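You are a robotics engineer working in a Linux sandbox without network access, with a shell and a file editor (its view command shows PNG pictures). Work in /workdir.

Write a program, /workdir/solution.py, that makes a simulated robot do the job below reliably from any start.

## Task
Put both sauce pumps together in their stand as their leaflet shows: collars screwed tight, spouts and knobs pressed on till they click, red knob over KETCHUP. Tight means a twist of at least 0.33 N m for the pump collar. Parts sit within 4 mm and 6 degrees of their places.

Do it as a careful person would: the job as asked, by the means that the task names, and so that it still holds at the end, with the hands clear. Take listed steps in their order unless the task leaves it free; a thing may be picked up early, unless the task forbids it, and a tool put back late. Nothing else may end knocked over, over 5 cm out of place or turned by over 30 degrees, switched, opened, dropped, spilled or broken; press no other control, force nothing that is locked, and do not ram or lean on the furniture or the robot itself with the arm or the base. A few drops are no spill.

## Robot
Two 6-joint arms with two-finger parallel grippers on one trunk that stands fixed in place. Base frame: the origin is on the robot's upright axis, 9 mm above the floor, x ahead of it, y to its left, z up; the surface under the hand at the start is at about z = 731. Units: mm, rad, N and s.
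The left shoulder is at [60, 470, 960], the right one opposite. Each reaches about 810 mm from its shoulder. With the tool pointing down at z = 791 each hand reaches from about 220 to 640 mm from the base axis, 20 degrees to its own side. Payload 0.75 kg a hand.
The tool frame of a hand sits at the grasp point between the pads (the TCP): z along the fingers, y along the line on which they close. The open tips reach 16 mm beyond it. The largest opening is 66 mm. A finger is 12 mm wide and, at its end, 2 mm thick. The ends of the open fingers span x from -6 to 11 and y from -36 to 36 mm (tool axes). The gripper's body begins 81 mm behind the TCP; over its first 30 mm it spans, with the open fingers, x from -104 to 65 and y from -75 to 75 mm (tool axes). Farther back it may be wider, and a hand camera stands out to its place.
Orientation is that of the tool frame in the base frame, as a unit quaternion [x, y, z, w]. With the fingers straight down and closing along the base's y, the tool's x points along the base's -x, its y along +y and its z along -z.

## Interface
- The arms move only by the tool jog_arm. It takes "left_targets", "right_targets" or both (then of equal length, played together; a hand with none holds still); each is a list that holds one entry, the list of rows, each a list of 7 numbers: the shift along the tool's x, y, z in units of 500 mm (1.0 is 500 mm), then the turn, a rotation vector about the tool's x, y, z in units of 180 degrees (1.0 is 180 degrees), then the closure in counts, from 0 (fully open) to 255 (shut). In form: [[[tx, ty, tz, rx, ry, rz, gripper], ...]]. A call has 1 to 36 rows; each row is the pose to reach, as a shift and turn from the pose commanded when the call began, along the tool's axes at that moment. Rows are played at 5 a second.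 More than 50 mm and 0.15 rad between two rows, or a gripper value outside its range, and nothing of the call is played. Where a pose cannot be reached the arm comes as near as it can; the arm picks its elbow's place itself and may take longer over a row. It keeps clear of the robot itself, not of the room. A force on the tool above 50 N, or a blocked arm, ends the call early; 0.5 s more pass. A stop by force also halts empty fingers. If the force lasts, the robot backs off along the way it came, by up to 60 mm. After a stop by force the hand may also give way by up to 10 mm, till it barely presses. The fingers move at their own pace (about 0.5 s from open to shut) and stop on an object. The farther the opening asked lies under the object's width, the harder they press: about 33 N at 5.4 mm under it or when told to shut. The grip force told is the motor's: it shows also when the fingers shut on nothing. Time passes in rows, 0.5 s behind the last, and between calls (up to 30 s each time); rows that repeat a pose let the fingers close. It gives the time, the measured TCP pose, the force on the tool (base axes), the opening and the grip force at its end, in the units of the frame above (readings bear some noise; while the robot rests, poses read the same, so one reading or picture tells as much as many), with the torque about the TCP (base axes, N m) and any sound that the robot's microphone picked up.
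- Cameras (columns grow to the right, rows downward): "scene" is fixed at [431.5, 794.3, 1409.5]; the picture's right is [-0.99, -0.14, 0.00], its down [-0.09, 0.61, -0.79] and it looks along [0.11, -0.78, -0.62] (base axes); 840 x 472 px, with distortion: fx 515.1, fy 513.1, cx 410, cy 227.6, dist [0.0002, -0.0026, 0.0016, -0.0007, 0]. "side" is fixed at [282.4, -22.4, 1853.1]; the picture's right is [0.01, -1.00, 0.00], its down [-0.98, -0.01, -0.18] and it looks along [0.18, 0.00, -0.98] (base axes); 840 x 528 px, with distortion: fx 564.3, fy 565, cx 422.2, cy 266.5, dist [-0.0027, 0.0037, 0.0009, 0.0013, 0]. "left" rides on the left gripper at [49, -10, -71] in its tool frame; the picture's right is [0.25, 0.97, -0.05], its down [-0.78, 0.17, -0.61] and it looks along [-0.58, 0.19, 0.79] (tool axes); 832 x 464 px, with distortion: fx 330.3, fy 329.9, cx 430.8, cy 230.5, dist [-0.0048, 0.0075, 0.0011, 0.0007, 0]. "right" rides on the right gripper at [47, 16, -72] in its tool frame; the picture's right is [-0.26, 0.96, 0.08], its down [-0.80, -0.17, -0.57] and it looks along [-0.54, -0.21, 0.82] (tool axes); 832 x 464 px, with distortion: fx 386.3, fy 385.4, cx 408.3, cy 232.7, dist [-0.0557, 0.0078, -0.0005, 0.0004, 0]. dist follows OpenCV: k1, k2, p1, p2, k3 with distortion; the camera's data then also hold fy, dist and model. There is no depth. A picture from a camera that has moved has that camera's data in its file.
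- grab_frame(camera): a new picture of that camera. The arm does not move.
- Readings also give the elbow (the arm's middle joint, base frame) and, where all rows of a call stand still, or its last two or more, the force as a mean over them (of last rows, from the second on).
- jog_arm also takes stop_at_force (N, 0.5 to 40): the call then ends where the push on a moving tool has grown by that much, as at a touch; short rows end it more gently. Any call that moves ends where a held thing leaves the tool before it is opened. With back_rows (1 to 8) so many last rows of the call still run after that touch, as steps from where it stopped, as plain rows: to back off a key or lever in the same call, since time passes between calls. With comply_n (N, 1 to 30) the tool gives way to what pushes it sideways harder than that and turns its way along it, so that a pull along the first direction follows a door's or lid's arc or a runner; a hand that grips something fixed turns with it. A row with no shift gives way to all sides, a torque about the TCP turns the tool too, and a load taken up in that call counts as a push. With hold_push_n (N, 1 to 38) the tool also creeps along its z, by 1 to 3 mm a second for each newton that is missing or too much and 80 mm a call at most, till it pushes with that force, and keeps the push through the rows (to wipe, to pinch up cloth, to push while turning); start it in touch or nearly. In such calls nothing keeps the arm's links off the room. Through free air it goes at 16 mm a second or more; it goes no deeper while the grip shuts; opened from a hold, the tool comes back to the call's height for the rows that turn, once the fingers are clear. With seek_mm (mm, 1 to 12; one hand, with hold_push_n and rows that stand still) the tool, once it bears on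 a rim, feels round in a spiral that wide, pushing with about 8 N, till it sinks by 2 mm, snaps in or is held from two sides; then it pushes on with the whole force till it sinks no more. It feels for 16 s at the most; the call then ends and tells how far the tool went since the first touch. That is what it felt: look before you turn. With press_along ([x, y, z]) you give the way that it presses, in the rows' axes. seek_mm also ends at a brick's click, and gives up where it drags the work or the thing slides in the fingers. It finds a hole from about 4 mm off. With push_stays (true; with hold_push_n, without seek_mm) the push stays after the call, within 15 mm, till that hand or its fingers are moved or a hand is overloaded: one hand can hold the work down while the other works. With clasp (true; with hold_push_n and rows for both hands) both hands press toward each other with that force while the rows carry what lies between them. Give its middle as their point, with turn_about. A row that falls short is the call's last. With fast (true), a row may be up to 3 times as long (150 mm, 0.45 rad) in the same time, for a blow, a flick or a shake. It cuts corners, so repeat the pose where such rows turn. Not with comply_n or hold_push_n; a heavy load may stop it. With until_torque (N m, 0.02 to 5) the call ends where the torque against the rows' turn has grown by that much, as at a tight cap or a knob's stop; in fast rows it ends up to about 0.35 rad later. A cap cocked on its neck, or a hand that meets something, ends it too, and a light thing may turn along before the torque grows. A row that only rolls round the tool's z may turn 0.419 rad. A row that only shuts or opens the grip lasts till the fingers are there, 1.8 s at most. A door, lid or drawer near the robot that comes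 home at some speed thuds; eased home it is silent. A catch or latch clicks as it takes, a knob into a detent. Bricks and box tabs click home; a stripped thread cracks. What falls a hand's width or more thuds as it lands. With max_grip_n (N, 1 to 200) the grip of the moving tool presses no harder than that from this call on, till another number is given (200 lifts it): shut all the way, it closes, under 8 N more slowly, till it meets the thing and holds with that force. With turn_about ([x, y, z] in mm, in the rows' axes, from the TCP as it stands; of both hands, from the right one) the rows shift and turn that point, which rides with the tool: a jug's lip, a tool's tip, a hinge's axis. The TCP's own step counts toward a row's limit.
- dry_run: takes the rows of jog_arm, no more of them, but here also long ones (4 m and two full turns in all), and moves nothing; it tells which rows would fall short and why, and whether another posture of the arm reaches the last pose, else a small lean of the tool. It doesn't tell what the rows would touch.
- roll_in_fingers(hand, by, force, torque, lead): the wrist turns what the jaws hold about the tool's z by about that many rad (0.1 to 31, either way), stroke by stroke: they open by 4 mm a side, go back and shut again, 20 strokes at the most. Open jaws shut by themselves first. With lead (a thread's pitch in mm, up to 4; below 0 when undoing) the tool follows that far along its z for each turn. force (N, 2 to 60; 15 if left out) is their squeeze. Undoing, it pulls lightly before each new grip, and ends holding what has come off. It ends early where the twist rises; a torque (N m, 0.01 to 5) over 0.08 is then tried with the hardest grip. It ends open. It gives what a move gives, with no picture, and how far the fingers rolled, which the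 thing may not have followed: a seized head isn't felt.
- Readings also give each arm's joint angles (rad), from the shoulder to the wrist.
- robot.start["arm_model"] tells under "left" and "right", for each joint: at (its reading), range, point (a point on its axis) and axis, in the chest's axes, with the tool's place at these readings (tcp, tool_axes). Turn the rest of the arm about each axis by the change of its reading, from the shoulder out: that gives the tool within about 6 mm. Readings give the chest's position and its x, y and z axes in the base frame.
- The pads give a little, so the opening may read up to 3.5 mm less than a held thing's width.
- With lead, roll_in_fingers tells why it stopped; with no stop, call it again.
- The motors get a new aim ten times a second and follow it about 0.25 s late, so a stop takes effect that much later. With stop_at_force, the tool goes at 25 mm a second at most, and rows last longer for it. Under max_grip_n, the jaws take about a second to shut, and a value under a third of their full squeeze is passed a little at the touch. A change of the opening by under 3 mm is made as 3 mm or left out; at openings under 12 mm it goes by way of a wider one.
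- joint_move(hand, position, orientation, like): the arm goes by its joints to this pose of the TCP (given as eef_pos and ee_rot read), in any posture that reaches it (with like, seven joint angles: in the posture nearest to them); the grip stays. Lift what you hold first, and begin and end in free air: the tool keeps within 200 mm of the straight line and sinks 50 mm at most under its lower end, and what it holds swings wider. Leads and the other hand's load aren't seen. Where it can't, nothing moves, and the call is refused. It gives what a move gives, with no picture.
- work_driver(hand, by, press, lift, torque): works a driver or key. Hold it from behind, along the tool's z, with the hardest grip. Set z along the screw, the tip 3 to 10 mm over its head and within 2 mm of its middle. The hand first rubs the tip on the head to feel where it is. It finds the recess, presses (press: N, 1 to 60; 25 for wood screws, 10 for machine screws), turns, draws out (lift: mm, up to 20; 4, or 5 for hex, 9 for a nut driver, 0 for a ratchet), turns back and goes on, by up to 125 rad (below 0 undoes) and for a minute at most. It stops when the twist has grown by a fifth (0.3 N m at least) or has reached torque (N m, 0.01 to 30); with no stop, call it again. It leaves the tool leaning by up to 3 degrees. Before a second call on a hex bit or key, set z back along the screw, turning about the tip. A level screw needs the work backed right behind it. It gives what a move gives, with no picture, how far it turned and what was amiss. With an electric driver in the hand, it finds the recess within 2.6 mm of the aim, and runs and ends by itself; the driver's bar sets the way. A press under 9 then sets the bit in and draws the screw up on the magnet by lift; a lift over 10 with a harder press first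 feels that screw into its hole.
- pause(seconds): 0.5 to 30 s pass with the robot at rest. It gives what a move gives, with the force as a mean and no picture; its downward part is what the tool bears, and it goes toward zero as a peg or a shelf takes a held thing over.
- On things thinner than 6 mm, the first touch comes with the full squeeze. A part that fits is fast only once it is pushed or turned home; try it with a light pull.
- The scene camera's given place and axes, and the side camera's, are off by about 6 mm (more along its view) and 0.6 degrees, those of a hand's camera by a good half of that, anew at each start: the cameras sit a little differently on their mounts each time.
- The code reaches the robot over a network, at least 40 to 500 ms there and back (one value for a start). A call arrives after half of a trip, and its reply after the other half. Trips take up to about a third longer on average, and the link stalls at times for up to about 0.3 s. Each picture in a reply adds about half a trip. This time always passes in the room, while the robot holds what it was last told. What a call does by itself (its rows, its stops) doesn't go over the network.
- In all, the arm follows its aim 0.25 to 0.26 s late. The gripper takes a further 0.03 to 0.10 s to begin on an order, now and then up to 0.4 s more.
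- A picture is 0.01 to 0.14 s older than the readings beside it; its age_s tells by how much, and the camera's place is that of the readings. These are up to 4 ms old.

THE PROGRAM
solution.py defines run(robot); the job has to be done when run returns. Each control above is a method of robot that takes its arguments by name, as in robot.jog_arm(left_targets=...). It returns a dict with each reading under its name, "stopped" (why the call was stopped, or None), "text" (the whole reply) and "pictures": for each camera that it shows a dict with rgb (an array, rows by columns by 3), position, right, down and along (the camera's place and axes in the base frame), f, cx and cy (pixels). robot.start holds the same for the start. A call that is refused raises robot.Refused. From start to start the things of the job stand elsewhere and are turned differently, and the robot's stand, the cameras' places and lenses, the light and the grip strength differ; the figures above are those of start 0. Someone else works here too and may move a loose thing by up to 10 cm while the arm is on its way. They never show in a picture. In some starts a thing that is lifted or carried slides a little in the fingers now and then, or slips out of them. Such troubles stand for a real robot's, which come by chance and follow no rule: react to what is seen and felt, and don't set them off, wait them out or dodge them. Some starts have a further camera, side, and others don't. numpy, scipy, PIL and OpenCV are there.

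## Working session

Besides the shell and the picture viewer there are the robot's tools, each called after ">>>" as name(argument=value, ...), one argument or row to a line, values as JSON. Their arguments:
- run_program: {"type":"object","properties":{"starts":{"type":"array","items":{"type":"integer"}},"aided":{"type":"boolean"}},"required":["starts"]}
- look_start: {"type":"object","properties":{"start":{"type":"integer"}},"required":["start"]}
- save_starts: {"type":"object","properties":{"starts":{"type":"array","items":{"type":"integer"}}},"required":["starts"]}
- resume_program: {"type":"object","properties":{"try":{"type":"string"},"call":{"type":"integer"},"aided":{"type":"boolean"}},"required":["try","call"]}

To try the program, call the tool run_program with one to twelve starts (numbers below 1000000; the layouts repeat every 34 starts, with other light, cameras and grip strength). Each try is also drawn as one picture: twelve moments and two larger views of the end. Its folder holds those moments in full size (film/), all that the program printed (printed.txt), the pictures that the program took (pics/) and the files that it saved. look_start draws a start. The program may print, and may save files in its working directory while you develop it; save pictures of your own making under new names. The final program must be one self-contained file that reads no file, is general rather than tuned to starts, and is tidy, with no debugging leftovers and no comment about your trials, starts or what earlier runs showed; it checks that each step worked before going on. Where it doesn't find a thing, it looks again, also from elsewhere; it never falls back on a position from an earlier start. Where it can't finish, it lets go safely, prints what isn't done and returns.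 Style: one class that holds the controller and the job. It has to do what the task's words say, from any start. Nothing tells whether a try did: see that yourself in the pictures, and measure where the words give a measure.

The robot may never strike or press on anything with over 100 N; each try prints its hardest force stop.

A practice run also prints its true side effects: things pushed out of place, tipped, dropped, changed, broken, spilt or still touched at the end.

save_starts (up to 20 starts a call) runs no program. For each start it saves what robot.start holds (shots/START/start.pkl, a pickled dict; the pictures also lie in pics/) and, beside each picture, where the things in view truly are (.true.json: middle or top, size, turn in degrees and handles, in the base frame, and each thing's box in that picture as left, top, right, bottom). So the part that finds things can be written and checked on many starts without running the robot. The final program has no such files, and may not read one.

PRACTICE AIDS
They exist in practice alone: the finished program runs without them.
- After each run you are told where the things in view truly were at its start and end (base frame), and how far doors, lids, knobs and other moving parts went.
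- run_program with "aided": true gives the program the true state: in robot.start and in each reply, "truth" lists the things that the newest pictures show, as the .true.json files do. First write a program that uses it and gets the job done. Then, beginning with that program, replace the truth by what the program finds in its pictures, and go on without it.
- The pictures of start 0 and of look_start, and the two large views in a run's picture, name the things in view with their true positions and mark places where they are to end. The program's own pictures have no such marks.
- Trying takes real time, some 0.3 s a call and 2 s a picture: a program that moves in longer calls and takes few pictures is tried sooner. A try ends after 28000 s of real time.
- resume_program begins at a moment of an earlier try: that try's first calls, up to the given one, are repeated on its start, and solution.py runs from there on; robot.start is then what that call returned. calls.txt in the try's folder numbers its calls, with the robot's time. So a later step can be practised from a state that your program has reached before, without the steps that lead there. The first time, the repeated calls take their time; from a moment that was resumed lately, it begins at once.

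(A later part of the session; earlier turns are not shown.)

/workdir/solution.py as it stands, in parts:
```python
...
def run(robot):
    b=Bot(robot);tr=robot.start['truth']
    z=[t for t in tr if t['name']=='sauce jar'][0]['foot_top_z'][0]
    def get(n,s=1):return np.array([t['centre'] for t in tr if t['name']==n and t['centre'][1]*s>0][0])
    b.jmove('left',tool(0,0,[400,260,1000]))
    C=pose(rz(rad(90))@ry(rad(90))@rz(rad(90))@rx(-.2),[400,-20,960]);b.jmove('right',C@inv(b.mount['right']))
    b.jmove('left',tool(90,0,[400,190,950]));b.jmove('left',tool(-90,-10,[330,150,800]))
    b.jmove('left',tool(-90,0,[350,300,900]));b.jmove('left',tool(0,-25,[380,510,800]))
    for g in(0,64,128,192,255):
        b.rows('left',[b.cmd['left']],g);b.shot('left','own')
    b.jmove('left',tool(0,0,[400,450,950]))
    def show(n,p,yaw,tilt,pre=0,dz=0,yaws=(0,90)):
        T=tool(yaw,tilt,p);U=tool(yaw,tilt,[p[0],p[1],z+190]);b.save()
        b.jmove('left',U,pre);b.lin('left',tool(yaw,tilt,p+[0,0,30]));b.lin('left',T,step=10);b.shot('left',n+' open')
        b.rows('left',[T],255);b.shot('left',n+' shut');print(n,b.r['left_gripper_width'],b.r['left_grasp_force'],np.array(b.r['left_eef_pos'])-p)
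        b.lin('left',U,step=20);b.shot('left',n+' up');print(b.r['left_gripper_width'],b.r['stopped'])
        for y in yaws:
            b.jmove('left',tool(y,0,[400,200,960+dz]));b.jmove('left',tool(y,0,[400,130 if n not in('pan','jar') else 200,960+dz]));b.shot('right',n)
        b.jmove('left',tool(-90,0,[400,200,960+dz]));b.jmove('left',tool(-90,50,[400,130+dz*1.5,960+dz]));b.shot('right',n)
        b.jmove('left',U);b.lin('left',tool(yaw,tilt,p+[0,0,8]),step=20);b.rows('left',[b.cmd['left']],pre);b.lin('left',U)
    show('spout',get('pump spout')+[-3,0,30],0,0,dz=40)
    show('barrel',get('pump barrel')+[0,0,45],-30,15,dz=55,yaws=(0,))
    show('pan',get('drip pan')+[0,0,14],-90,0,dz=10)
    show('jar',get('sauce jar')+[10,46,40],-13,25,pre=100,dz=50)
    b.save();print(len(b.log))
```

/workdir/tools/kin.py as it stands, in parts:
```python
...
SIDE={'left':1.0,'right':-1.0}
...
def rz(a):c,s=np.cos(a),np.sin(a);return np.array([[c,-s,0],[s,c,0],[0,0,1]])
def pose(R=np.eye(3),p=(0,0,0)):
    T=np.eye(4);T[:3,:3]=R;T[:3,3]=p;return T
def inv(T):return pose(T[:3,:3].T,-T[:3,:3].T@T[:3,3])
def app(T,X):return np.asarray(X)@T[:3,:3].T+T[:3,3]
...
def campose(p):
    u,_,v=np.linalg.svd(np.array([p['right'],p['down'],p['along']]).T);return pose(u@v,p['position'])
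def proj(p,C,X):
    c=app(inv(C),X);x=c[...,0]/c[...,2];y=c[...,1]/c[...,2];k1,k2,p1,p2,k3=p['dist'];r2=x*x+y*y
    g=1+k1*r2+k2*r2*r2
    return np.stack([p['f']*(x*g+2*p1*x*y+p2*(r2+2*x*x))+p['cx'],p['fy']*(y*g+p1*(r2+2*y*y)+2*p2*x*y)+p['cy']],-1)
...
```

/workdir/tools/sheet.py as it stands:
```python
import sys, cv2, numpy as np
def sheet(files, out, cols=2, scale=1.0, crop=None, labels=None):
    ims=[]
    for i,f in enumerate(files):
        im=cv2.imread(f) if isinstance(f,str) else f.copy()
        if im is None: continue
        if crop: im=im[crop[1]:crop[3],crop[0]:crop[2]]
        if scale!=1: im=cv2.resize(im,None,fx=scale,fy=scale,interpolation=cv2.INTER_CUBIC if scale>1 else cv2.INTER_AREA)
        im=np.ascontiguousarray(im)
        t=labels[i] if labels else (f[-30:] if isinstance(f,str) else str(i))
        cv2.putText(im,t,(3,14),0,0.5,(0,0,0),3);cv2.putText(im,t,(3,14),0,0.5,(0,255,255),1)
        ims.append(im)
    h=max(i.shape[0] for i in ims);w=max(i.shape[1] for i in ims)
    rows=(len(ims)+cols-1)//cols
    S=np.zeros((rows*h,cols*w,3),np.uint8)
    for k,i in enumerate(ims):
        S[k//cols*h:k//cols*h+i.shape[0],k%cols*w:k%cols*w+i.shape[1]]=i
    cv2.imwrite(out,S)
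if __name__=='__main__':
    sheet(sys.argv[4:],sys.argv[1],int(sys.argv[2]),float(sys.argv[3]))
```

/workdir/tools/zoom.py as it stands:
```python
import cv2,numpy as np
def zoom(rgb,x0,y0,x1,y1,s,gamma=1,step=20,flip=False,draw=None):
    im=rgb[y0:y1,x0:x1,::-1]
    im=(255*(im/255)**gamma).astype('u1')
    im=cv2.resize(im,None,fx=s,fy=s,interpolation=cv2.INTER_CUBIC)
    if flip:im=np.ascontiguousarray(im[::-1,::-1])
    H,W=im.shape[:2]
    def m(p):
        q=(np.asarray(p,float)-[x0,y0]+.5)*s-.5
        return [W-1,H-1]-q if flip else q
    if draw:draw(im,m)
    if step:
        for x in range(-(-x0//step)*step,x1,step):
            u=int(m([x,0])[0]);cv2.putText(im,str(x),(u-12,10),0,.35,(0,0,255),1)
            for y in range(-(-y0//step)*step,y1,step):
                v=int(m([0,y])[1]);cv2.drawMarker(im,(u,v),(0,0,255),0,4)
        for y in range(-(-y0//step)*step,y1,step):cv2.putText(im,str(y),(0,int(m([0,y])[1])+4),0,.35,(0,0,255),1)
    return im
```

View /workdir/v/a.png

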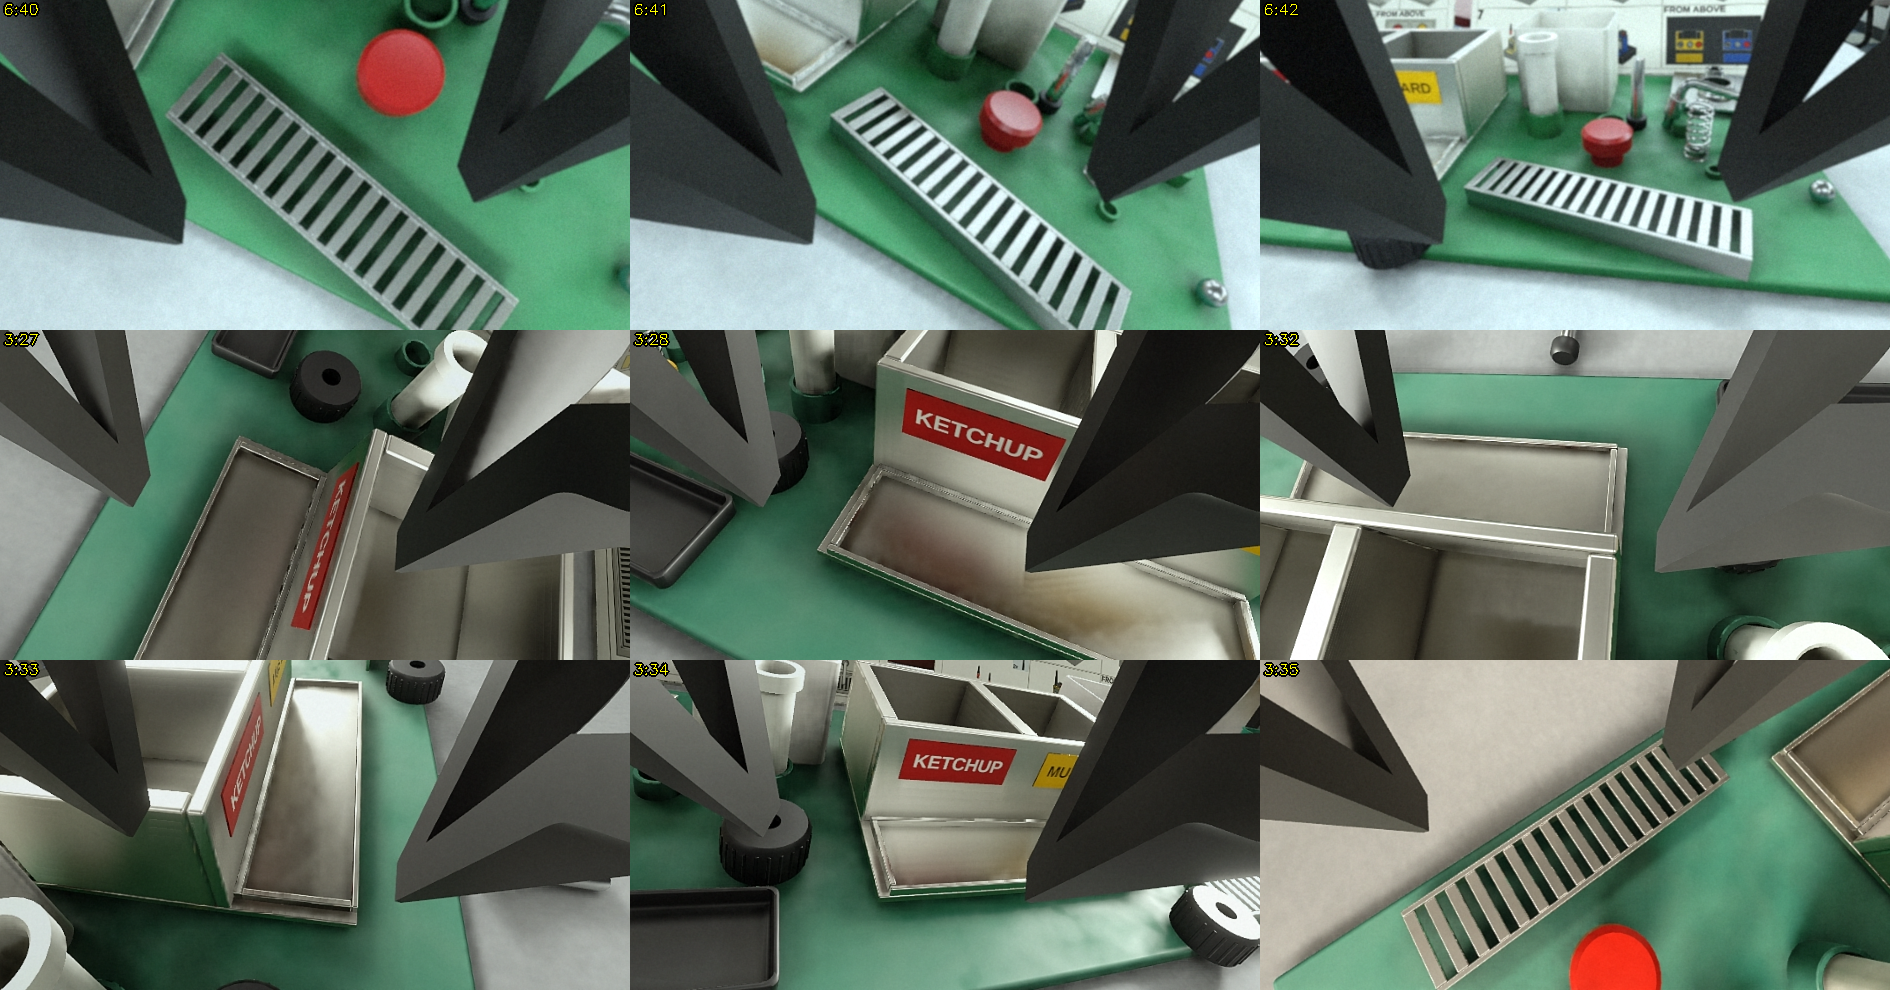

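```bash
cd /workdir
cat > tools/geo.py <<'EOF'
"""Mesh building, ray casting and contour extraction (development copy)."""
import numpy as np, cv2
from types import SimpleNamespace as NS
from kin import *
NAMES=('room mat holder robot rim wall well tray kerb ketchup mustard pan pan_in grate jar jar_in lid lid_under neck neck_in '
       'socket socket_in barrel flange bore ball spring rod piston collar collar_top collar_in red yellow stem tube hub plug').split()
LB=NS(**{n:i for i,n in enumerate(NAMES)})
def loft(rings,labels):
    rings=np.asarray(rings,float);k,n,_=rings.shape
    a=(np.arange(k-1)[:,None]*n+np.arange(n)).ravel();b=a-a%n+(a+1)%n
    L=np.repeat(np.broadcast_to(labels,k-1),n)
    return rings.reshape(-1,3),np.r_[np.c_[a,b,b+n],np.c_[a,b+n,a+n]],np.r_[L,L]
def lathe(profile,labels,at=(0,0),half=(0,0),n=28):
    """Profile (r, z), walked with the solid on its left, swept round a rectangle of half sizes."""
    a=(np.arange(n)+.5)*2*np.pi/n;d=np.c_[np.cos(a),np.sin(a)]
    d=d/(np.cos(np.pi/n) if half[0] else np.sinc(1/n))
    return loft([np.c_[np.sign(d)*half*(r is not None)+d*(r or 0)+at,np.full(n,z)] for r,z in profile],labels)
def box(x0,x1,y0,y1,z0,z1,labels):
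    return lathe([(None,z0),(0,z0),(0,z1),(None,z1)],labels,((x0+x1)/2,(y0+y1)/2),(abs(x1-x0)/2,abs(y1-y0)/2),4)
def tube(path,r,label,n=14):
    P=np.asarray(path,float);t=np.diff(P,axis=0);t/=np.linalg.norm(t,axis=1)[:,None]
    t=np.r_[t[:1],t[1:]+t[:-1],t[-1:]];t/=np.linalg.norm(t,axis=1)[:,None]
    u=np.cross([0,1,0] if np.ptp(P[:,1])==0 else [0,0,1],t);u/=np.linalg.norm(u,axis=1)[:,None];v=np.cross(t,u);a=np.arange(n)*2*np.pi/n
    R=P[:,None]+r/np.sinc(1/n)*(u[:,None]*np.cos(a)[:,None]+v[:,None]*np.sin(a)[:,None])
    return loft(np.r_[R[:1]*0+P[0],R,R[:1]*0+P[-1]],label)
def shape(*pieces):
    V=np.concatenate([p[0] for p in pieces]);off=np.cumsum([0]+[len(p[0]) for p in pieces])
    F=np.concatenate([p[1]+o for p,o in zip(pieces,off)]);L=np.concatenate([p[2] for p in pieces])
    _,first,same=np.unique(np.c_[V.round(3),np.repeat(off[:-1],np.diff(off))],axis=0,return_index=True,return_inverse=True)
    F=first[same][F];N=np.cross(V[F[:,1]]-V[F[:,0]],V[F[:,2]]-V[F[:,0]]);A=np.linalg.norm(N,axis=1)
    ok=A>1e-6;F,L,N=F[ok],L[ok],N[ok]/A[ok,None]
    e=np.sort(np.r_[F[:,:2],F[:,1:],F[:,::2]],axis=1);f=np.tile(np.arange(len(F)),3);key=e[:,0]*len(V)+e[:,1]
    _,i=np.unique(key,return_index=True);_,j=np.unique(key[::-1],return_index=True)
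    E=np.c_[e[i],f[i],f[::-1][j]];bend=(N[E[:,2]]*N[E[:,3]]).sum(1);line=(L[E[:,2]]!=L[E[:,3]])|(E[:,2]==E[:,3])
    keep=line|(bend<.99999);mid=(V.min(0)+V.max(0))/2
    return NS(V=V,F=F,L=L,N=N,D=(N*V[F[:,0]]).sum(1),E=E[keep],line=line[keep],sharp=bend[keep]<.8,mid=mid,radius=np.linalg.norm(V-mid,axis=1).max())
def cast(items,rays):
    """First hit of each ray (z = 1) among items (shape, matrix into the camera frame)."""
    depth=np.full(len(rays),1e4);label=np.zeros(len(rays),int);owner=np.full(len(rays),-1)
    unit=rays/np.linalg.norm(rays,axis=1)[:,None]
    for k,(s,M) in enumerate(items):
        c=app(M,s.mid);far=c@c-s.radius**2
        near=np.flatnonzero(unit@c>(np.sqrt(far) if far>0 else -1e9))
        if not len(near):continue
        front=s.N@np.linalg.solve(M[:3,:3],-M[:3,3])>s.D
        if not front.any():continue
        t=app(M,s.V)[s.F[front]];w=np.cross(t,t[:,[1,2,0]]);w/=(w[:,0]*t[:,2]).sum(1)[:,None,None]-1e-9
        r=rays[near].astype('f');w=w.astype('f');a,b,c=r@w[:,0].T,r@w[:,1].T,r@w[:,2].T
        q=(a+b+c)*(np.minimum(np.minimum(a,b),c)>=0);f=q.argmax(1);d=1/np.maximum(q[np.arange(len(f)),f],1e-5)
        hit=d<depth[near];i=near[hit];depth[i]=d[hit];label[i]=s.L[front][f[hit]];owner[i]=k
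    return depth,label,owner
def contour(items,f,gap=5,side=1.0,which=None,sharp=False,lim=(1.45,.82)):
    out=[]
    for k,(s,M) in enumerate(items):
        if which is not None and k not in which:continue
        front=s.N@np.linalg.solve(M[:3,:3],-M[:3,3])>s.D;a,b=front[s.E[:,2]],front[s.E[:,3]]
        E=s.E[(a!=b)|(a&(s.line|(s.sharp&sharp)))];X=app(M,s.V);A,B=X[E[:,0]],X[E[:,1]]
        ok=np.maximum(A[:,2],B[:,2])>15;E,A,B=E[ok],A[ok],B[ok]
        if not len(E):continue
        cut=(15-A[:,2])/(B[:,2]-A[:,2]+1e-9);t0=np.where(A[:,2]<15,cut,0);t1=np.where(B[:,2]<15,cut,1)
        A,B=A+(B-A)*t0[:,None],A+(B-A)*t1[:,None]
        d=B[:,:2]/B[:,2:]-A[:,:2]/A[:,2:];l=np.linalg.norm(d,axis=1)+1e-9;cum=np.r_[0,np.cumsum(l)]
        at=np.arange(gap/f/2,cum[-1],gap/f);i=np.searchsorted(cum,at)-1;u=(at-cum[i])/l[i]
        u=u*A[i,2]/(u*A[i,2]+(1-u)*B[i,2]);P=A[i]+(B[i]-A[i])*u[:,None]
        o=np.c_[P,d[i,1]/l[i],-d[i,0]/l[i],np.full(len(i),k),E[i,:2],t0[i]+(t1-t0)[i]*u]
        out.append(o[(np.abs(P[:,:2]/P[:,2:])<lim).all(1)])
    o=np.concatenate(out+[np.zeros((0,9))]);P=o[:,:3];n=o[:,3:5];k=o[:,5].astype(int);r=P/P[:,2:];off=np.c_[n,0*k]*side/f
    dep,lab,own=(x.reshape(2,-1) for x in cast(items,np.r_[r-off,r+off]))
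    ok=(dep.max(0)>P[:,2]*(1-3.5*side/f))&(own==k).any(0)&((lab[0]!=lab[1])|sharp)
    flip=own[0]!=k;n=np.where(flip[:,None],-n,n);lab=np.where(flip,lab[::-1],lab);other=np.where(flip,own[0],own[1])
    return NS(P=P[ok],n=n[ok],item=k[ok],a=lab[0,ok],b=lab[1,ok],other=other[ok],v=o[ok,6:8].astype(int),t=o[ok,8])
DIM=dict(mat_x0=-178,mat_x1=146,mat_y=408,mat_h=10,st_x=59,st_y=110,st_h=82,open_x=52,open_y0=5,open_y1=99,base_x=-125,base_h=3,
 tr_x0=-123,tr_x1=-60,tr_y=105,tr_h=9,tr_w=3,lab_y=52,lab_w=40,lab_z0=42,lab_z1=70,
 pan_r=5,pan_w=2.5,pan_b=0,gr_w=2.5,jar_r=8,jar_w=3,jar_b=0,lid_z0=5,lid_z1=7.5,sk_x=45,sk_y=40,neck_x=12,neck_r=18,neck_b=16.5,neck_z=13,neck_i=14,neck_h=25,
 so_x=-28,so_r=9.5,so_i=5.5,so_h=21,ba_r=13.3,ba_z=87,ba_i=11,ba_c=2,pi_h=15,pi_c=2.5,rod_r=5.5,co_i=6.3,co_r=24.2,co_b=20,co_c=1,kn_s=13.5,kn_z0=12,kn_z1=17,kn_z2=27,kn_t=18.5,
 sp_r=4.8,pl_r=5,pl_h=12,hub_z=30,sp_z=53.8,sp_x=62,sp_b=9,sp_e=36,sp_a=.15,
 h1x=-30,h1y=165,h1r=17,h1h=22,h2x=-30,h2y=228,h2r=14,h2h=14,h3x=-30,h3y=290,h3r=7,h3h=14,h4x=-25,h4y=365,h4r=10,h4h=12,h5x=-105,h5y=305,h5r=7,h5h=5)
def finger(p=None):
    o=np.array([(-2.7,16),(7.7,16),(20.8,-41.3),(25.8,-46.5),(29,-51),(29.7,-56),(26.5,-62),(20,-65.3),(-21,-65.3),(-27.5,-62),(-30,-56),(-27.8,-48.5),(-25,-41.3)],float)
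    i=np.array([(1.6,-2.4),(1.8,-2.4),(10.4,-44),(15.8,-51),(21,-55),(23,-57),(22.5,-59.5),(20,-60.5),(-18,-60.5),(-20,-60),(-21,-57),(-19.5,-51),(-16.5,-44)],float)
    inner=lambda z:np.interp(z,[-66,-42,16],[7,5.9,0]);outer=lambda z:np.interp(z,[-66,-46,16],[26.7,26.5,1])
    ring=lambda q,f:np.c_[q[:,0],f(q[:,1]),q[:,1]]
    return [loft([ring(i,outer),ring(o,outer),ring(o,inner),ring(i,inner),ring(i,outer)][::-1],LB.robot),box(-21,21,7,26.7,-80,-65,LB.robot)]
def pieces(dim):
    d=NS(**dim);L=LB;S={};N=None
    S['mat']=[lathe([(0,-d.mat_h),(0,-1.5),(-1.5,0),(N,0)],L.mat,((d.mat_x0+d.mat_x1)/2,0),((d.mat_x1-d.mat_x0)/2,d.mat_y),4)]
    for k,ri in zip('12345',(14,11,0,5.5,4.5)):
        for sg in(1,-1):
            r,h=dim[f'h{k}r'],dim[f'h{k}h']
            S[f'holder{k}{sg}']=[lathe([(r,0),(r,h),(ri,h),(ri,0)],L.holder,(dim[f'h{k}x'],sg*dim[f'h{k}y']),n=20)]
    h=d.st_h
    S['stand']=[lathe([(0,d.base_h),(0,h),(-3,h),(-3,d.base_h+.1),(N,d.base_h+.1)],[L.wall,L.rim,L.well,L.well],half=(d.st_x,d.st_y),n=4),
        box(d.base_x,d.st_x,-d.st_y,d.st_y,0,d.base_h,L.wall),box(-d.open_x,d.open_x,-d.open_y0,d.open_y0,h-3,h,[L.well,L.well,L.rim]),
        lathe([(0,d.base_h),(0,d.tr_h),(-d.tr_w,d.tr_h),(-d.tr_w,d.base_h+.1),(N,d.base_h+.1)],[L.wall,L.wall,L.tray,L.tray],((d.tr_x0+d.tr_x1)/2,0),((d.tr_x1-d.tr_x0)/2,d.tr_y),4)]
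    for sg,l in((1,L.ketchup),(-1,L.mustard)):
        S['stand']+=[box(sg*d.open_x,sg*(d.st_x-2),2-d.st_y,d.st_y-2,h-3,h,[L.well,L.well,L.rim]),box(-d.open_x,d.open_x,sg*d.open_y1,sg*(d.st_y-2),h-3,h,[L.well,L.well,L.rim]),
            box(-d.st_x-.5,-d.st_x,sg*d.lab_y-d.lab_w,sg*d.lab_y+d.lab_w,d.lab_z0,d.lab_z1,l)]
    r=d.pan_r;S['pan']=[lathe([(N,0),(r-d.pan_b-1,0),(r-d.pan_b,1),(r,13.4),(r-.6,14),(r-d.pan_w,14),(r-d.pan_w,2),(N,2)],[L.pan]*5+[L.pan_in]*2,half=(26.5-r,100-r),n=16)]
    S['grate']=[box(-21.5,21.5,-94.5,94.5,0,16,L.grate)]
    r=d.jar_r;S['jar']=[lathe([(N,0),(r-d.jar_b-1,0),(r-d.jar_b,1),(r,91.4),(r-.6,92),(r-d.jar_w,92),(r-d.jar_w-d.jar_b,3),(N,3)],[L.jar]*5+[L.jar_in]*2,half=(50-r,45-r),n=20)]
    S['lid']=[box(-52,52,-47,47,d.lid_z0,d.lid_z1,[L.lid_under,L.lid,L.lid]),lathe([(-2,d.lid_z0),(-2,0),(0,0),(0,d.lid_z0)],L.lid_under,half=(d.sk_x,d.sk_y),n=4),
        lathe([(d.neck_b,d.lid_z1),(d.neck_b,d.neck_z-1),(d.neck_r,d.neck_z),(d.neck_r,d.neck_h-2),(d.neck_b,d.neck_h),(d.neck_i,d.neck_h),(d.neck_i,d.lid_z1+.1),(N,d.lid_z1+.1)],[L.neck]*5+[L.neck_in]*2,(d.neck_x,0)),
        lathe([(d.so_r,d.lid_z1),(d.so_r,d.so_h),(d.so_i,d.so_h),(d.so_i,d.lid_z1+.1),(N,d.lid_z1+.1)],[L.socket]*2+[L.socket_in]*2,(d.so_x,0),n=20)]
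    S['barrel']=[lathe([(N,0),(d.ba_r-d.ba_c,0),(d.ba_r,d.ba_c*1.5),(d.ba_r,d.ba_z),(17.5,d.ba_z),(17.5,95),(d.ba_i,95),(d.ba_i,6),(N,6)],[L.barrel]*3+[L.flange]*3+[L.bore]*2)]
    S['ball']=[lathe([(8.03*np.sin(a),8-8.03*np.cos(a)) for a in np.linspace(0,np.pi,11)],L.ball,n=20)]
    S['spring']=[lathe([(N,.5),(9.6,.5),(9.6,49.5),(N,49.5)],L.spring,n=20)]
    S['plunger']=[lathe([(N,0),(10.25-d.pi_c,0),(10.25,d.pi_c),(10.25,d.pi_h),(d.rod_r,d.pi_h),(d.rod_r,72),(d.rod_r-1,73),(N,73)],[L.piston]*4+[L.rod]*3,n=20)]
    S['collar']=[lathe([(d.co_b,0),(d.co_r-.5,0),(d.co_r,3),(d.co_r,23),(d.co_r-d.co_c,26.5),(d.co_i,26.5),(d.co_i,23),(d.co_b,23),(d.co_b,0)],[L.collar]*4+[L.collar_top]+[L.collar_in]*3)]
    for n,l in(('red',L.red),('yellow',L.yellow)):
        S[n]=[lathe([(N,0),(d.kn_s,0),(d.kn_s,d.kn_z0),(21,d.kn_z1),(21,d.kn_z2),(d.kn_t,30),(N,30)],[L.stem]*2+[l]*4)]
    b=d.sp_b;e=np.pi/2-d.sp_a
    P=[(0,0,d.hub_z)]+[(-b+b*np.cos(a),0,d.sp_z-b+b*np.sin(a)) for a in np.linspace(0,np.pi/2,5)]+[(-d.sp_x+b-b*np.sin(a),0,d.sp_z-b+b*np.cos(a)) for a in np.linspace(0,e,5)]
    P+=[(P[-1][0]-(P[-1][2]-d.sp_e)*np.tan(d.sp_a),0,d.sp_e)]
    S['spout']=[lathe([(N,0),(d.pl_r-1,0),(d.pl_r,1.5),(d.pl_r,d.pl_h),(8.5,d.pl_h),(8.5,d.hub_z),(N,d.hub_z)],[L.plug]*3+[L.hub]*3,n=20),tube(P,d.sp_r,L.tube)]
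    return S
def shapes(dim=DIM):return {k:shape(*v) for k,v in pieces(dim).items()}
def scaled(T,s):M=T.copy();M[:3,:3]*=s;return M
TRUE={'drip pan':('pan',90),'drip grate':('grate',90),'pump barrel':('barrel',0),'valve ball':('ball',0),'pump spring':('spring',0),'pump plunger':('plunger',0),'sauce jar':('jar',90),'pump lid':('lid',90),'pump collar':('collar',0),'pump spout':('spout',90)}
def truth_parts(truth,S,s):
    out=[]
    for t in truth:
        if t['name'] not in TRUE:continue
        n,dy=TRUE[t['name']]
        if t['tilt']>3 and n!='ball':continue
        R=rz(np.radians(t['yaw']+dy));out.append([n,pose(R,np.array(t['centre'])-R@S[n].mid*s)])
    return out
def draw(im,m,pic,c,col=(255,0,255)):
    for u in m(proj(pic,np.eye(4),c.P)):
        if 0<=u[0]<im.shape[1]-1 and 0<=u[1]<im.shape[0]-1:im[int(u[1]+.5),int(u[0]+.5)]=col
EOF
cat > tools/measure0.py <<'EOF'
import sys; sys.path.insert(0,'tools')
from geo import *
import json
from sheet import sheet
from zoom import zoom
from scipy.optimize import minimize
from scipy.ndimage import map_coordinates as mc
S=shapes();SC=np.array(json.load(open('tools/scales.json')))/1.04
def classes(rgb):
    x=cv2.GaussianBlur(rgb.astype('f'),(0,0),1.2)+4;r,g,b=x[...,0],x[...,1],x[...,2]
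    return np.clip((np.log(g/r)-.25)*6,-1,1)*(g>b*.98)+(g<=b*.98)*-1.
scenes=[]
for st,stand in((6,(573,-48,0)),(3,(618,-21,2.5))):
    L=pickle.load(open(f'runs/006_start{st}/log.pkl','rb'));s=SC[st];tr=L[0]['r']['truth'];z=[t for t in tr if t['name']=='sauce jar'][0]['foot_top_z'][0]
    parts=truth_parts(tr,S,s);B=pose(rz(np.radians(stand[2])),[stand[0],stand[1],z]);views=[]
    for h in SIDE:
        E=[e for e in L if e['cam']==h];fm=np.percentile([e['pic']['rgb'].max(2) for e in E],75,axis=0)<105;fm=cv2.dilate(fm.astype('u1'),np.ones((9,9)))>0
        for e in E:
            if e['r']['truth']!=tr and st==6:continue
            p=e['pic'];C=campose(p);G=cv2.GaussianBlur(classes(p['rgb'])*~fm,(0,0),2)
            W=parts+[[n,B] for n in S if n.startswith(('mat','stand','holder'))]
            u,v=np.meshgrid(np.arange(-1.2,1.2,.018),np.arange(-.7,.7,.018));rays=np.c_[u.ravel(),v.ravel(),np.ones(u.size)]
            dep,lab,_=cast([(S[n],inv(C)@scaled(T,s)) for n,T in W],rays);X=app(C,rays*np.minimum(dep,400)[:,None]);w=np.where((lab==1)|(lab==2),1.,-1.)
            piv=np.array(e['r'][h+'_eef_pos'])
            def cam(x):R=Rot.from_rotvec(x[:3]/200).as_matrix();return pose(R,piv-R@piv+x[3:])@C
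            def cost(x):uv=proj(p,cam(x),X);return -(mc(G,uv.T[::-1],order=1)*w).sum()+(x[3:]**2).sum()*.5
            r=minimize(cost,np.zeros(6),method='Powell',options=dict(xtol=.1,ftol=1e-3))
            views.append(NS(pic=p,C=cam(r.x),fm=fm,hand=h,r=e['r']))
    scenes.append(NS(s=s,parts=parts,B=B,views=views,start=st))
pickle.dump(scenes,open('v/scenes.pkl','wb'))
EOF
cat > tools/show.py <<'EOF'
from geo import *
from sheet import sheet
from zoom import zoom
def world(sc,S):return sc.parts+[[n,sc.B] for n in S if n.startswith(('mat','stand','holder'))]
def over(sc,i,S,box=(0,0,832,464),z=1,step=0,gap=2,gamma=.8):
    v=sc.views[i];c=contour([(S[n],inv(v.C)@scaled(T,sc.s)) for n,T in world(sc,S)],v.pic['f'],gap=gap/z,side=.3,sharp=True)
    return zoom(v.pic['rgb'],*box,z,gamma,step,True,lambda im,m:draw(im,m,v.pic,c))
EOF
time python3 tools/measure0.py && python3 - <<'EOF'
import sys; sys.path.insert(0,'tools')
from show import *
sc=pickle.load(open('v/scenes.pkl','rb'));S=shapes()
sheet([over(sc[k],i,S,gap=1) for k,i in((0,9),(0,12),(0,35),(0,40),(1,26),(1,32))],'v/a.png',2)
EOF
```

```text
real	0m13.014s
user	0m22.561s
sys	0m0.439s
```

View /workdir/v/a.png

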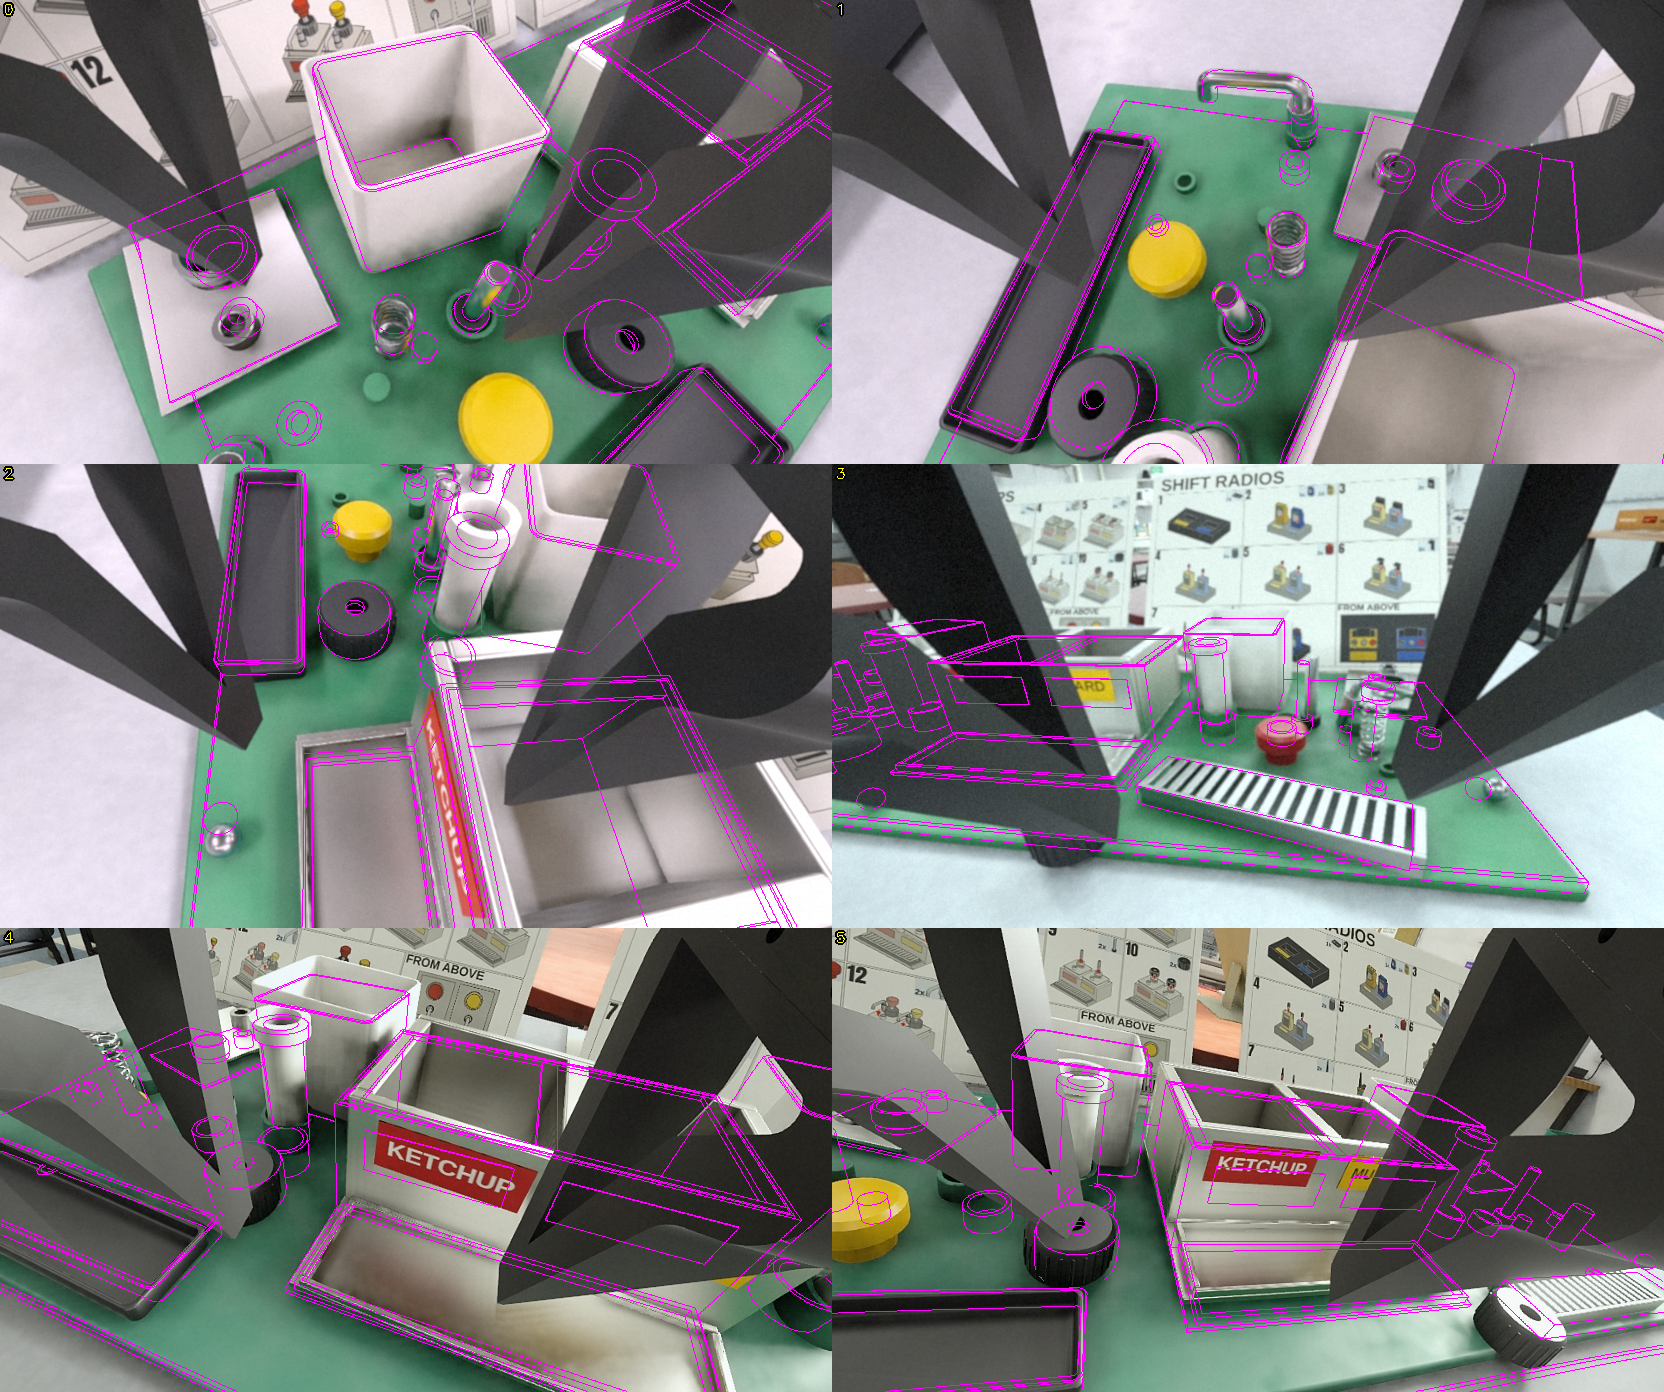

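```bash
cd /workdir && cat > tools/ba.py <<'EOF'
from show import *
def profiles(img,pic,c,ts):
    u=proj(pic,np.eye(4),c.P);g=(u[:,None]+c.n[:,None]*ts[None,:,None]).astype('f');tn=np.c_[-c.n[:,1],c.n[:,0]][:,None].astype('f')
    return sum(cv2.remap(img,g+tn*k,None,cv2.INTER_LINEAR,borderMode=cv2.BORDER_REPLICATE) for k in(-1.5,0,1.5))/3,u
def edges(v,c,reach):
    ts=np.arange(-reach-2,reach+2.01,.5);img=cv2.GaussianBlur(v.pic['rgb'].astype('f'),(0,0),.7)
    P,u=profiles(img,v.pic,c,ts);G=np.linalg.norm(P[:,4:]-P[:,:-4],axis=2);t=ts[2:-2]
    gr=np.clip((np.log((P[...,1]+5)/(P[...,0]+5))-.25)*6,-1,1);mb=np.isin(c.b,(1,2))*1.-np.isin(c.a,(1,2))
    from scipy.ndimage import gaussian_filter1d as gf
    step=gf(gr,4,axis=1,order=1)[:,2:-2]*mb[:,None]*5
    peak=np.zeros_like(G,bool);peak[:,1:-1]=(G[:,1:-1]>G[:,:-2])&(G[:,1:-1]>=G[:,2:])&(G[:,1:-1]>12)
    sc=np.where(peak,(np.minimum(G/80,1)**.5+np.clip(step,-.3,2)*1.5)*np.exp(-(t/reach)**2*.8),0);j=np.clip(sc.argmax(1),1,len(t)-2);i=np.arange(len(j))
    a,b,d=G[i,j-1],G[i,j],G[i,j+1];off=t[j]+.25*(a-d)/(a-2*b+d-1e-6)
    ui=u.round().astype(int);ok=(sc[i,j]>0)&(ui>3).all(1)&(ui<[828,460]).all(1);ui=np.clip(ui,0,[831,463]);ok&=~v.fm[ui[:,1],ui[:,0]]
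    return off,ok
def step(scenes,dim,reach,free=(),use=None,move=(),cams=True,only=None):
    S=shapes(dim);dV={}
    for k in free:
        P=pieces({**dim,k:dim[k]+.01});dV[k]={n:(np.concatenate([p[0] for p in P[n]])-S[n].V)/.01 for n in S};dV[k]={n:d for n,d in dV[k].items() if np.abs(d).max()>0}
    N=len(free)+sum(6*(len(s.views)+len(s.parts)+1) for s in scenes);H=np.zeros((N,N));g=np.zeros(N);o=len(free);res=[];damp=np.full(N,3.)
    for sc in scenes:
        sc.o=o;W=world(sc,S);oc=o+6*(len(sc.parts)+1)
        for k in range(len(sc.parts)+1):damp[o+6*k:o+6*k+6]=([1e12,1e12,1e3,3,3,1e3] if W[k][0]!='spout' else [1e3]*3+[3]*3) if W[k][0] in move else 1e14
        for vi,v in enumerate(sc.views):
            damp[oc+6*vi:oc+6*vi+6]=[3e4]*3+[1]*3 if cams else 1e14
            if getattr(v,'bad',0):continue
            I=inv(v.C);f=v.pic['f'];c=contour([(S[n],I@scaled(T,sc.s)) for n,T in W],f,gap=4,side=.5,sharp=reach<4,which=[k for k,(n,T) in enumerate(W) if use is None or n.startswith(use)])
            if len(c.P)<20:continue
            off,ok=edges(v,c,reach);w=ok/(1+(off/(reach*.3))**2)**1.5;v.fit=np.mean(np.abs(off[ok])<1) if ok.any() else 0;res.append(off[ok])
            X=app(v.C,c.P);G=np.c_[c.n,-(c.n*c.P[:,:2]).sum(1)/c.P[:,2]]*(f/c.P[:,2:])@v.C[:3,:3].T
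            J=np.zeros((len(X),len(free)+6*len(sc.parts)+12));v.piv=app(v.C,[0,0,100]);J[:,-6:]=-np.c_[np.cross(X-v.piv,G),G]
            for k in np.unique(c.item):
                m=c.item==k;n,T=W[k];kk=len(free)+6*min(k,len(sc.parts));J[m,kk:kk+6]=np.c_[np.cross(X[m]-T[:3,3],G[m]),G[m]]
                for j,p in enumerate(free):
                    if n in dV[p]:d=dV[p][n];t=c.t[m,None];J[m,j]=((d[c.v[m,0]]*(1-t)+d[c.v[m,1]]*t)@T[:3,:3].T*sc.s*G[m]).sum(1)
            idx=np.r_[0:len(free),o:oc,oc+6*vi:oc+6*vi+6];H[np.ix_(idx,idx)]+=J.T@(J*w[:,None]);g[idx]+=J.T@(w*np.nan_to_num(off))
        o=oc+6*len(sc.views)
    x=np.linalg.solve(H+np.diag(damp),g)*1.3
    def upd(T,d,p):R=Rot.from_rotvec(d[:3]).as_matrix();return pose(R,p-R@p+d[3:])@T
    for j,k in enumerate(free):dim[k]+=x[j]
    for sc in scenes:
        d=x[sc.o:sc.o+6*(len(sc.views)+len(sc.parts)+1)].reshape(-1,6)
        for p,e in zip(sc.parts,d):p[1]=upd(p[1],e,p[1][:3,3])
        sc.B=upd(sc.B,d[len(sc.parts)],sc.B[:3,3])
        for v,e in zip(sc.views,d[len(sc.parts)+1:]):
            if hasattr(v,'piv'):v.C=upd(v.C,e,v.piv)
    r=np.concatenate(res);return round(np.median(np.abs(r)),3)
def ortho(sc,z,xr,yr,s=2,B=None,sel=None):
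    B=sc.B if B is None else B
    U,V=np.meshgrid(np.arange(yr[1],yr[0],-1/s),np.arange(xr[1],xr[0],-1/s));X=app(scaled(B,sc.s),np.stack([V,U,0*U+z],-1));acc=0;ws=1e-30
    for v in sc.views:
        if getattr(v,'fit',0)<.5:continue
        uv=proj(v.pic,v.C,X).astype('f');d=X-v.C[:3,3];n=np.linalg.norm(d,axis=2)
        w=cv2.remap((~v.fm).astype('f'),uv,None,0)*(d@v.C[:3,2]/n>.55)*(-d[...,2]/n)**40
        acc=acc+cv2.remap(v.pic['rgb'],uv,None,2)*w[...,None];ws=ws+w
    im=np.ascontiguousarray((255*(acc/ws[...,None]/255)**.7).astype('u1')[...,::-1])
    for y in range(yr[0],yr[1],20):
        if y%40==0:cv2.putText(im,str(y),(int((yr[1]-y)*s)-10,10),0,.35,(0,0,255),1)
        for x in range(xr[0],xr[1],20):cv2.drawMarker(im,(int((yr[1]-y)*s),int((xr[1]-x)*s)),(0,0,255),0,3)
    for x in range(xr[0],xr[1],20):cv2.putText(im,str(x),(0,int((xr[1]-x)*s)+4),0,.35,(0,0,255),1)
    return im
EOF
time python3 - <<'EOF'
import sys; sys.path.insert(0,'tools')
from ba import *
sc=pickle.load(open('v/scenes.pkl','rb'));dim=dict(DIM)
for r in(20,20,20,14,14,10,10,6,6,4,4):print(step(sc,dim,r,use=('jar','lid','barrel','collar','pan','ball','grate','spring')),end=' ')
print([np.round([getattr(v,'fit',0) for v in s.views],1) for s in sc])
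pickle.dump(sc,open('v/scenes1.pkl','wb'))
sheet([ortho(s,0,(-200,180),(-440,440)) for s in sc],'v/a.png',1)
EOF
```

```text
4.91 2.83 2.117 1.639 1.478 1.256 1.167 0.982 0.931 0.802 0.772 [array([0.7, 0.5, 0.5, 0.6, 0.5, 0.4, 0.7, 0.6, 0.6, 0.5, 0.5, 0.5, 0.6,
       0.5, 0.7, 0.7, 0.5, 0.6, 0.6, 0.6, 0.6, 0.7, 0.6, 0.6, 0.8, 0.7,
       0.6, 0.6, 0.4, 0.4, 0.7, 0.6, 0.6, 0.6, 0.5, 0.5, 0.4, 0.5, 0.4,
       0.3, 0.6, 0.5, 0.3, 0.5, 0.4, 0.4, 0.3, 0.5, 0.6, 0.3, 0.7, 0.4,
       0.6]), array([0.8, 0.6, 0.6, 0.7, 0.6, 0.6, 0.6, 0.7, 0.7, 0.7, 0.6, 0.7, 0.5,
       0.6, 0.4, 0.7, 0.7, 0.7, 0.5, 0.7, 0.6, 0.7, 0.6, 0.4, 0.4, 0.8,
       0.5, 0.7, 0.5, 0.4, 0.5, 0.4, 0.6, 0.9, 0.6, 0.5, 0.8, 0.7, 0.7,
       0.7, 0.9, 0.7, 0.6, 0.6, 0.5, 0.6, 0.5, 0.8, 0.4, 0.5, 0.7, 0.8,
       0.6, 0.5, 0.4, 0.5, 0.5, 0.4, 0.4, 0.6, 0.6, 0.6, 0.8, 0.3])]/workdir/tools/ba.py:53: RuntimeWarning: overflow encountered in cast
  uv=proj(v.pic,v.C,X).astype('f');d=X-v.C[:3,3];n=np.linalg.norm(d,axis=2)

real	0m27.926s
user	0m46.296s
sys	0m2.325s
```

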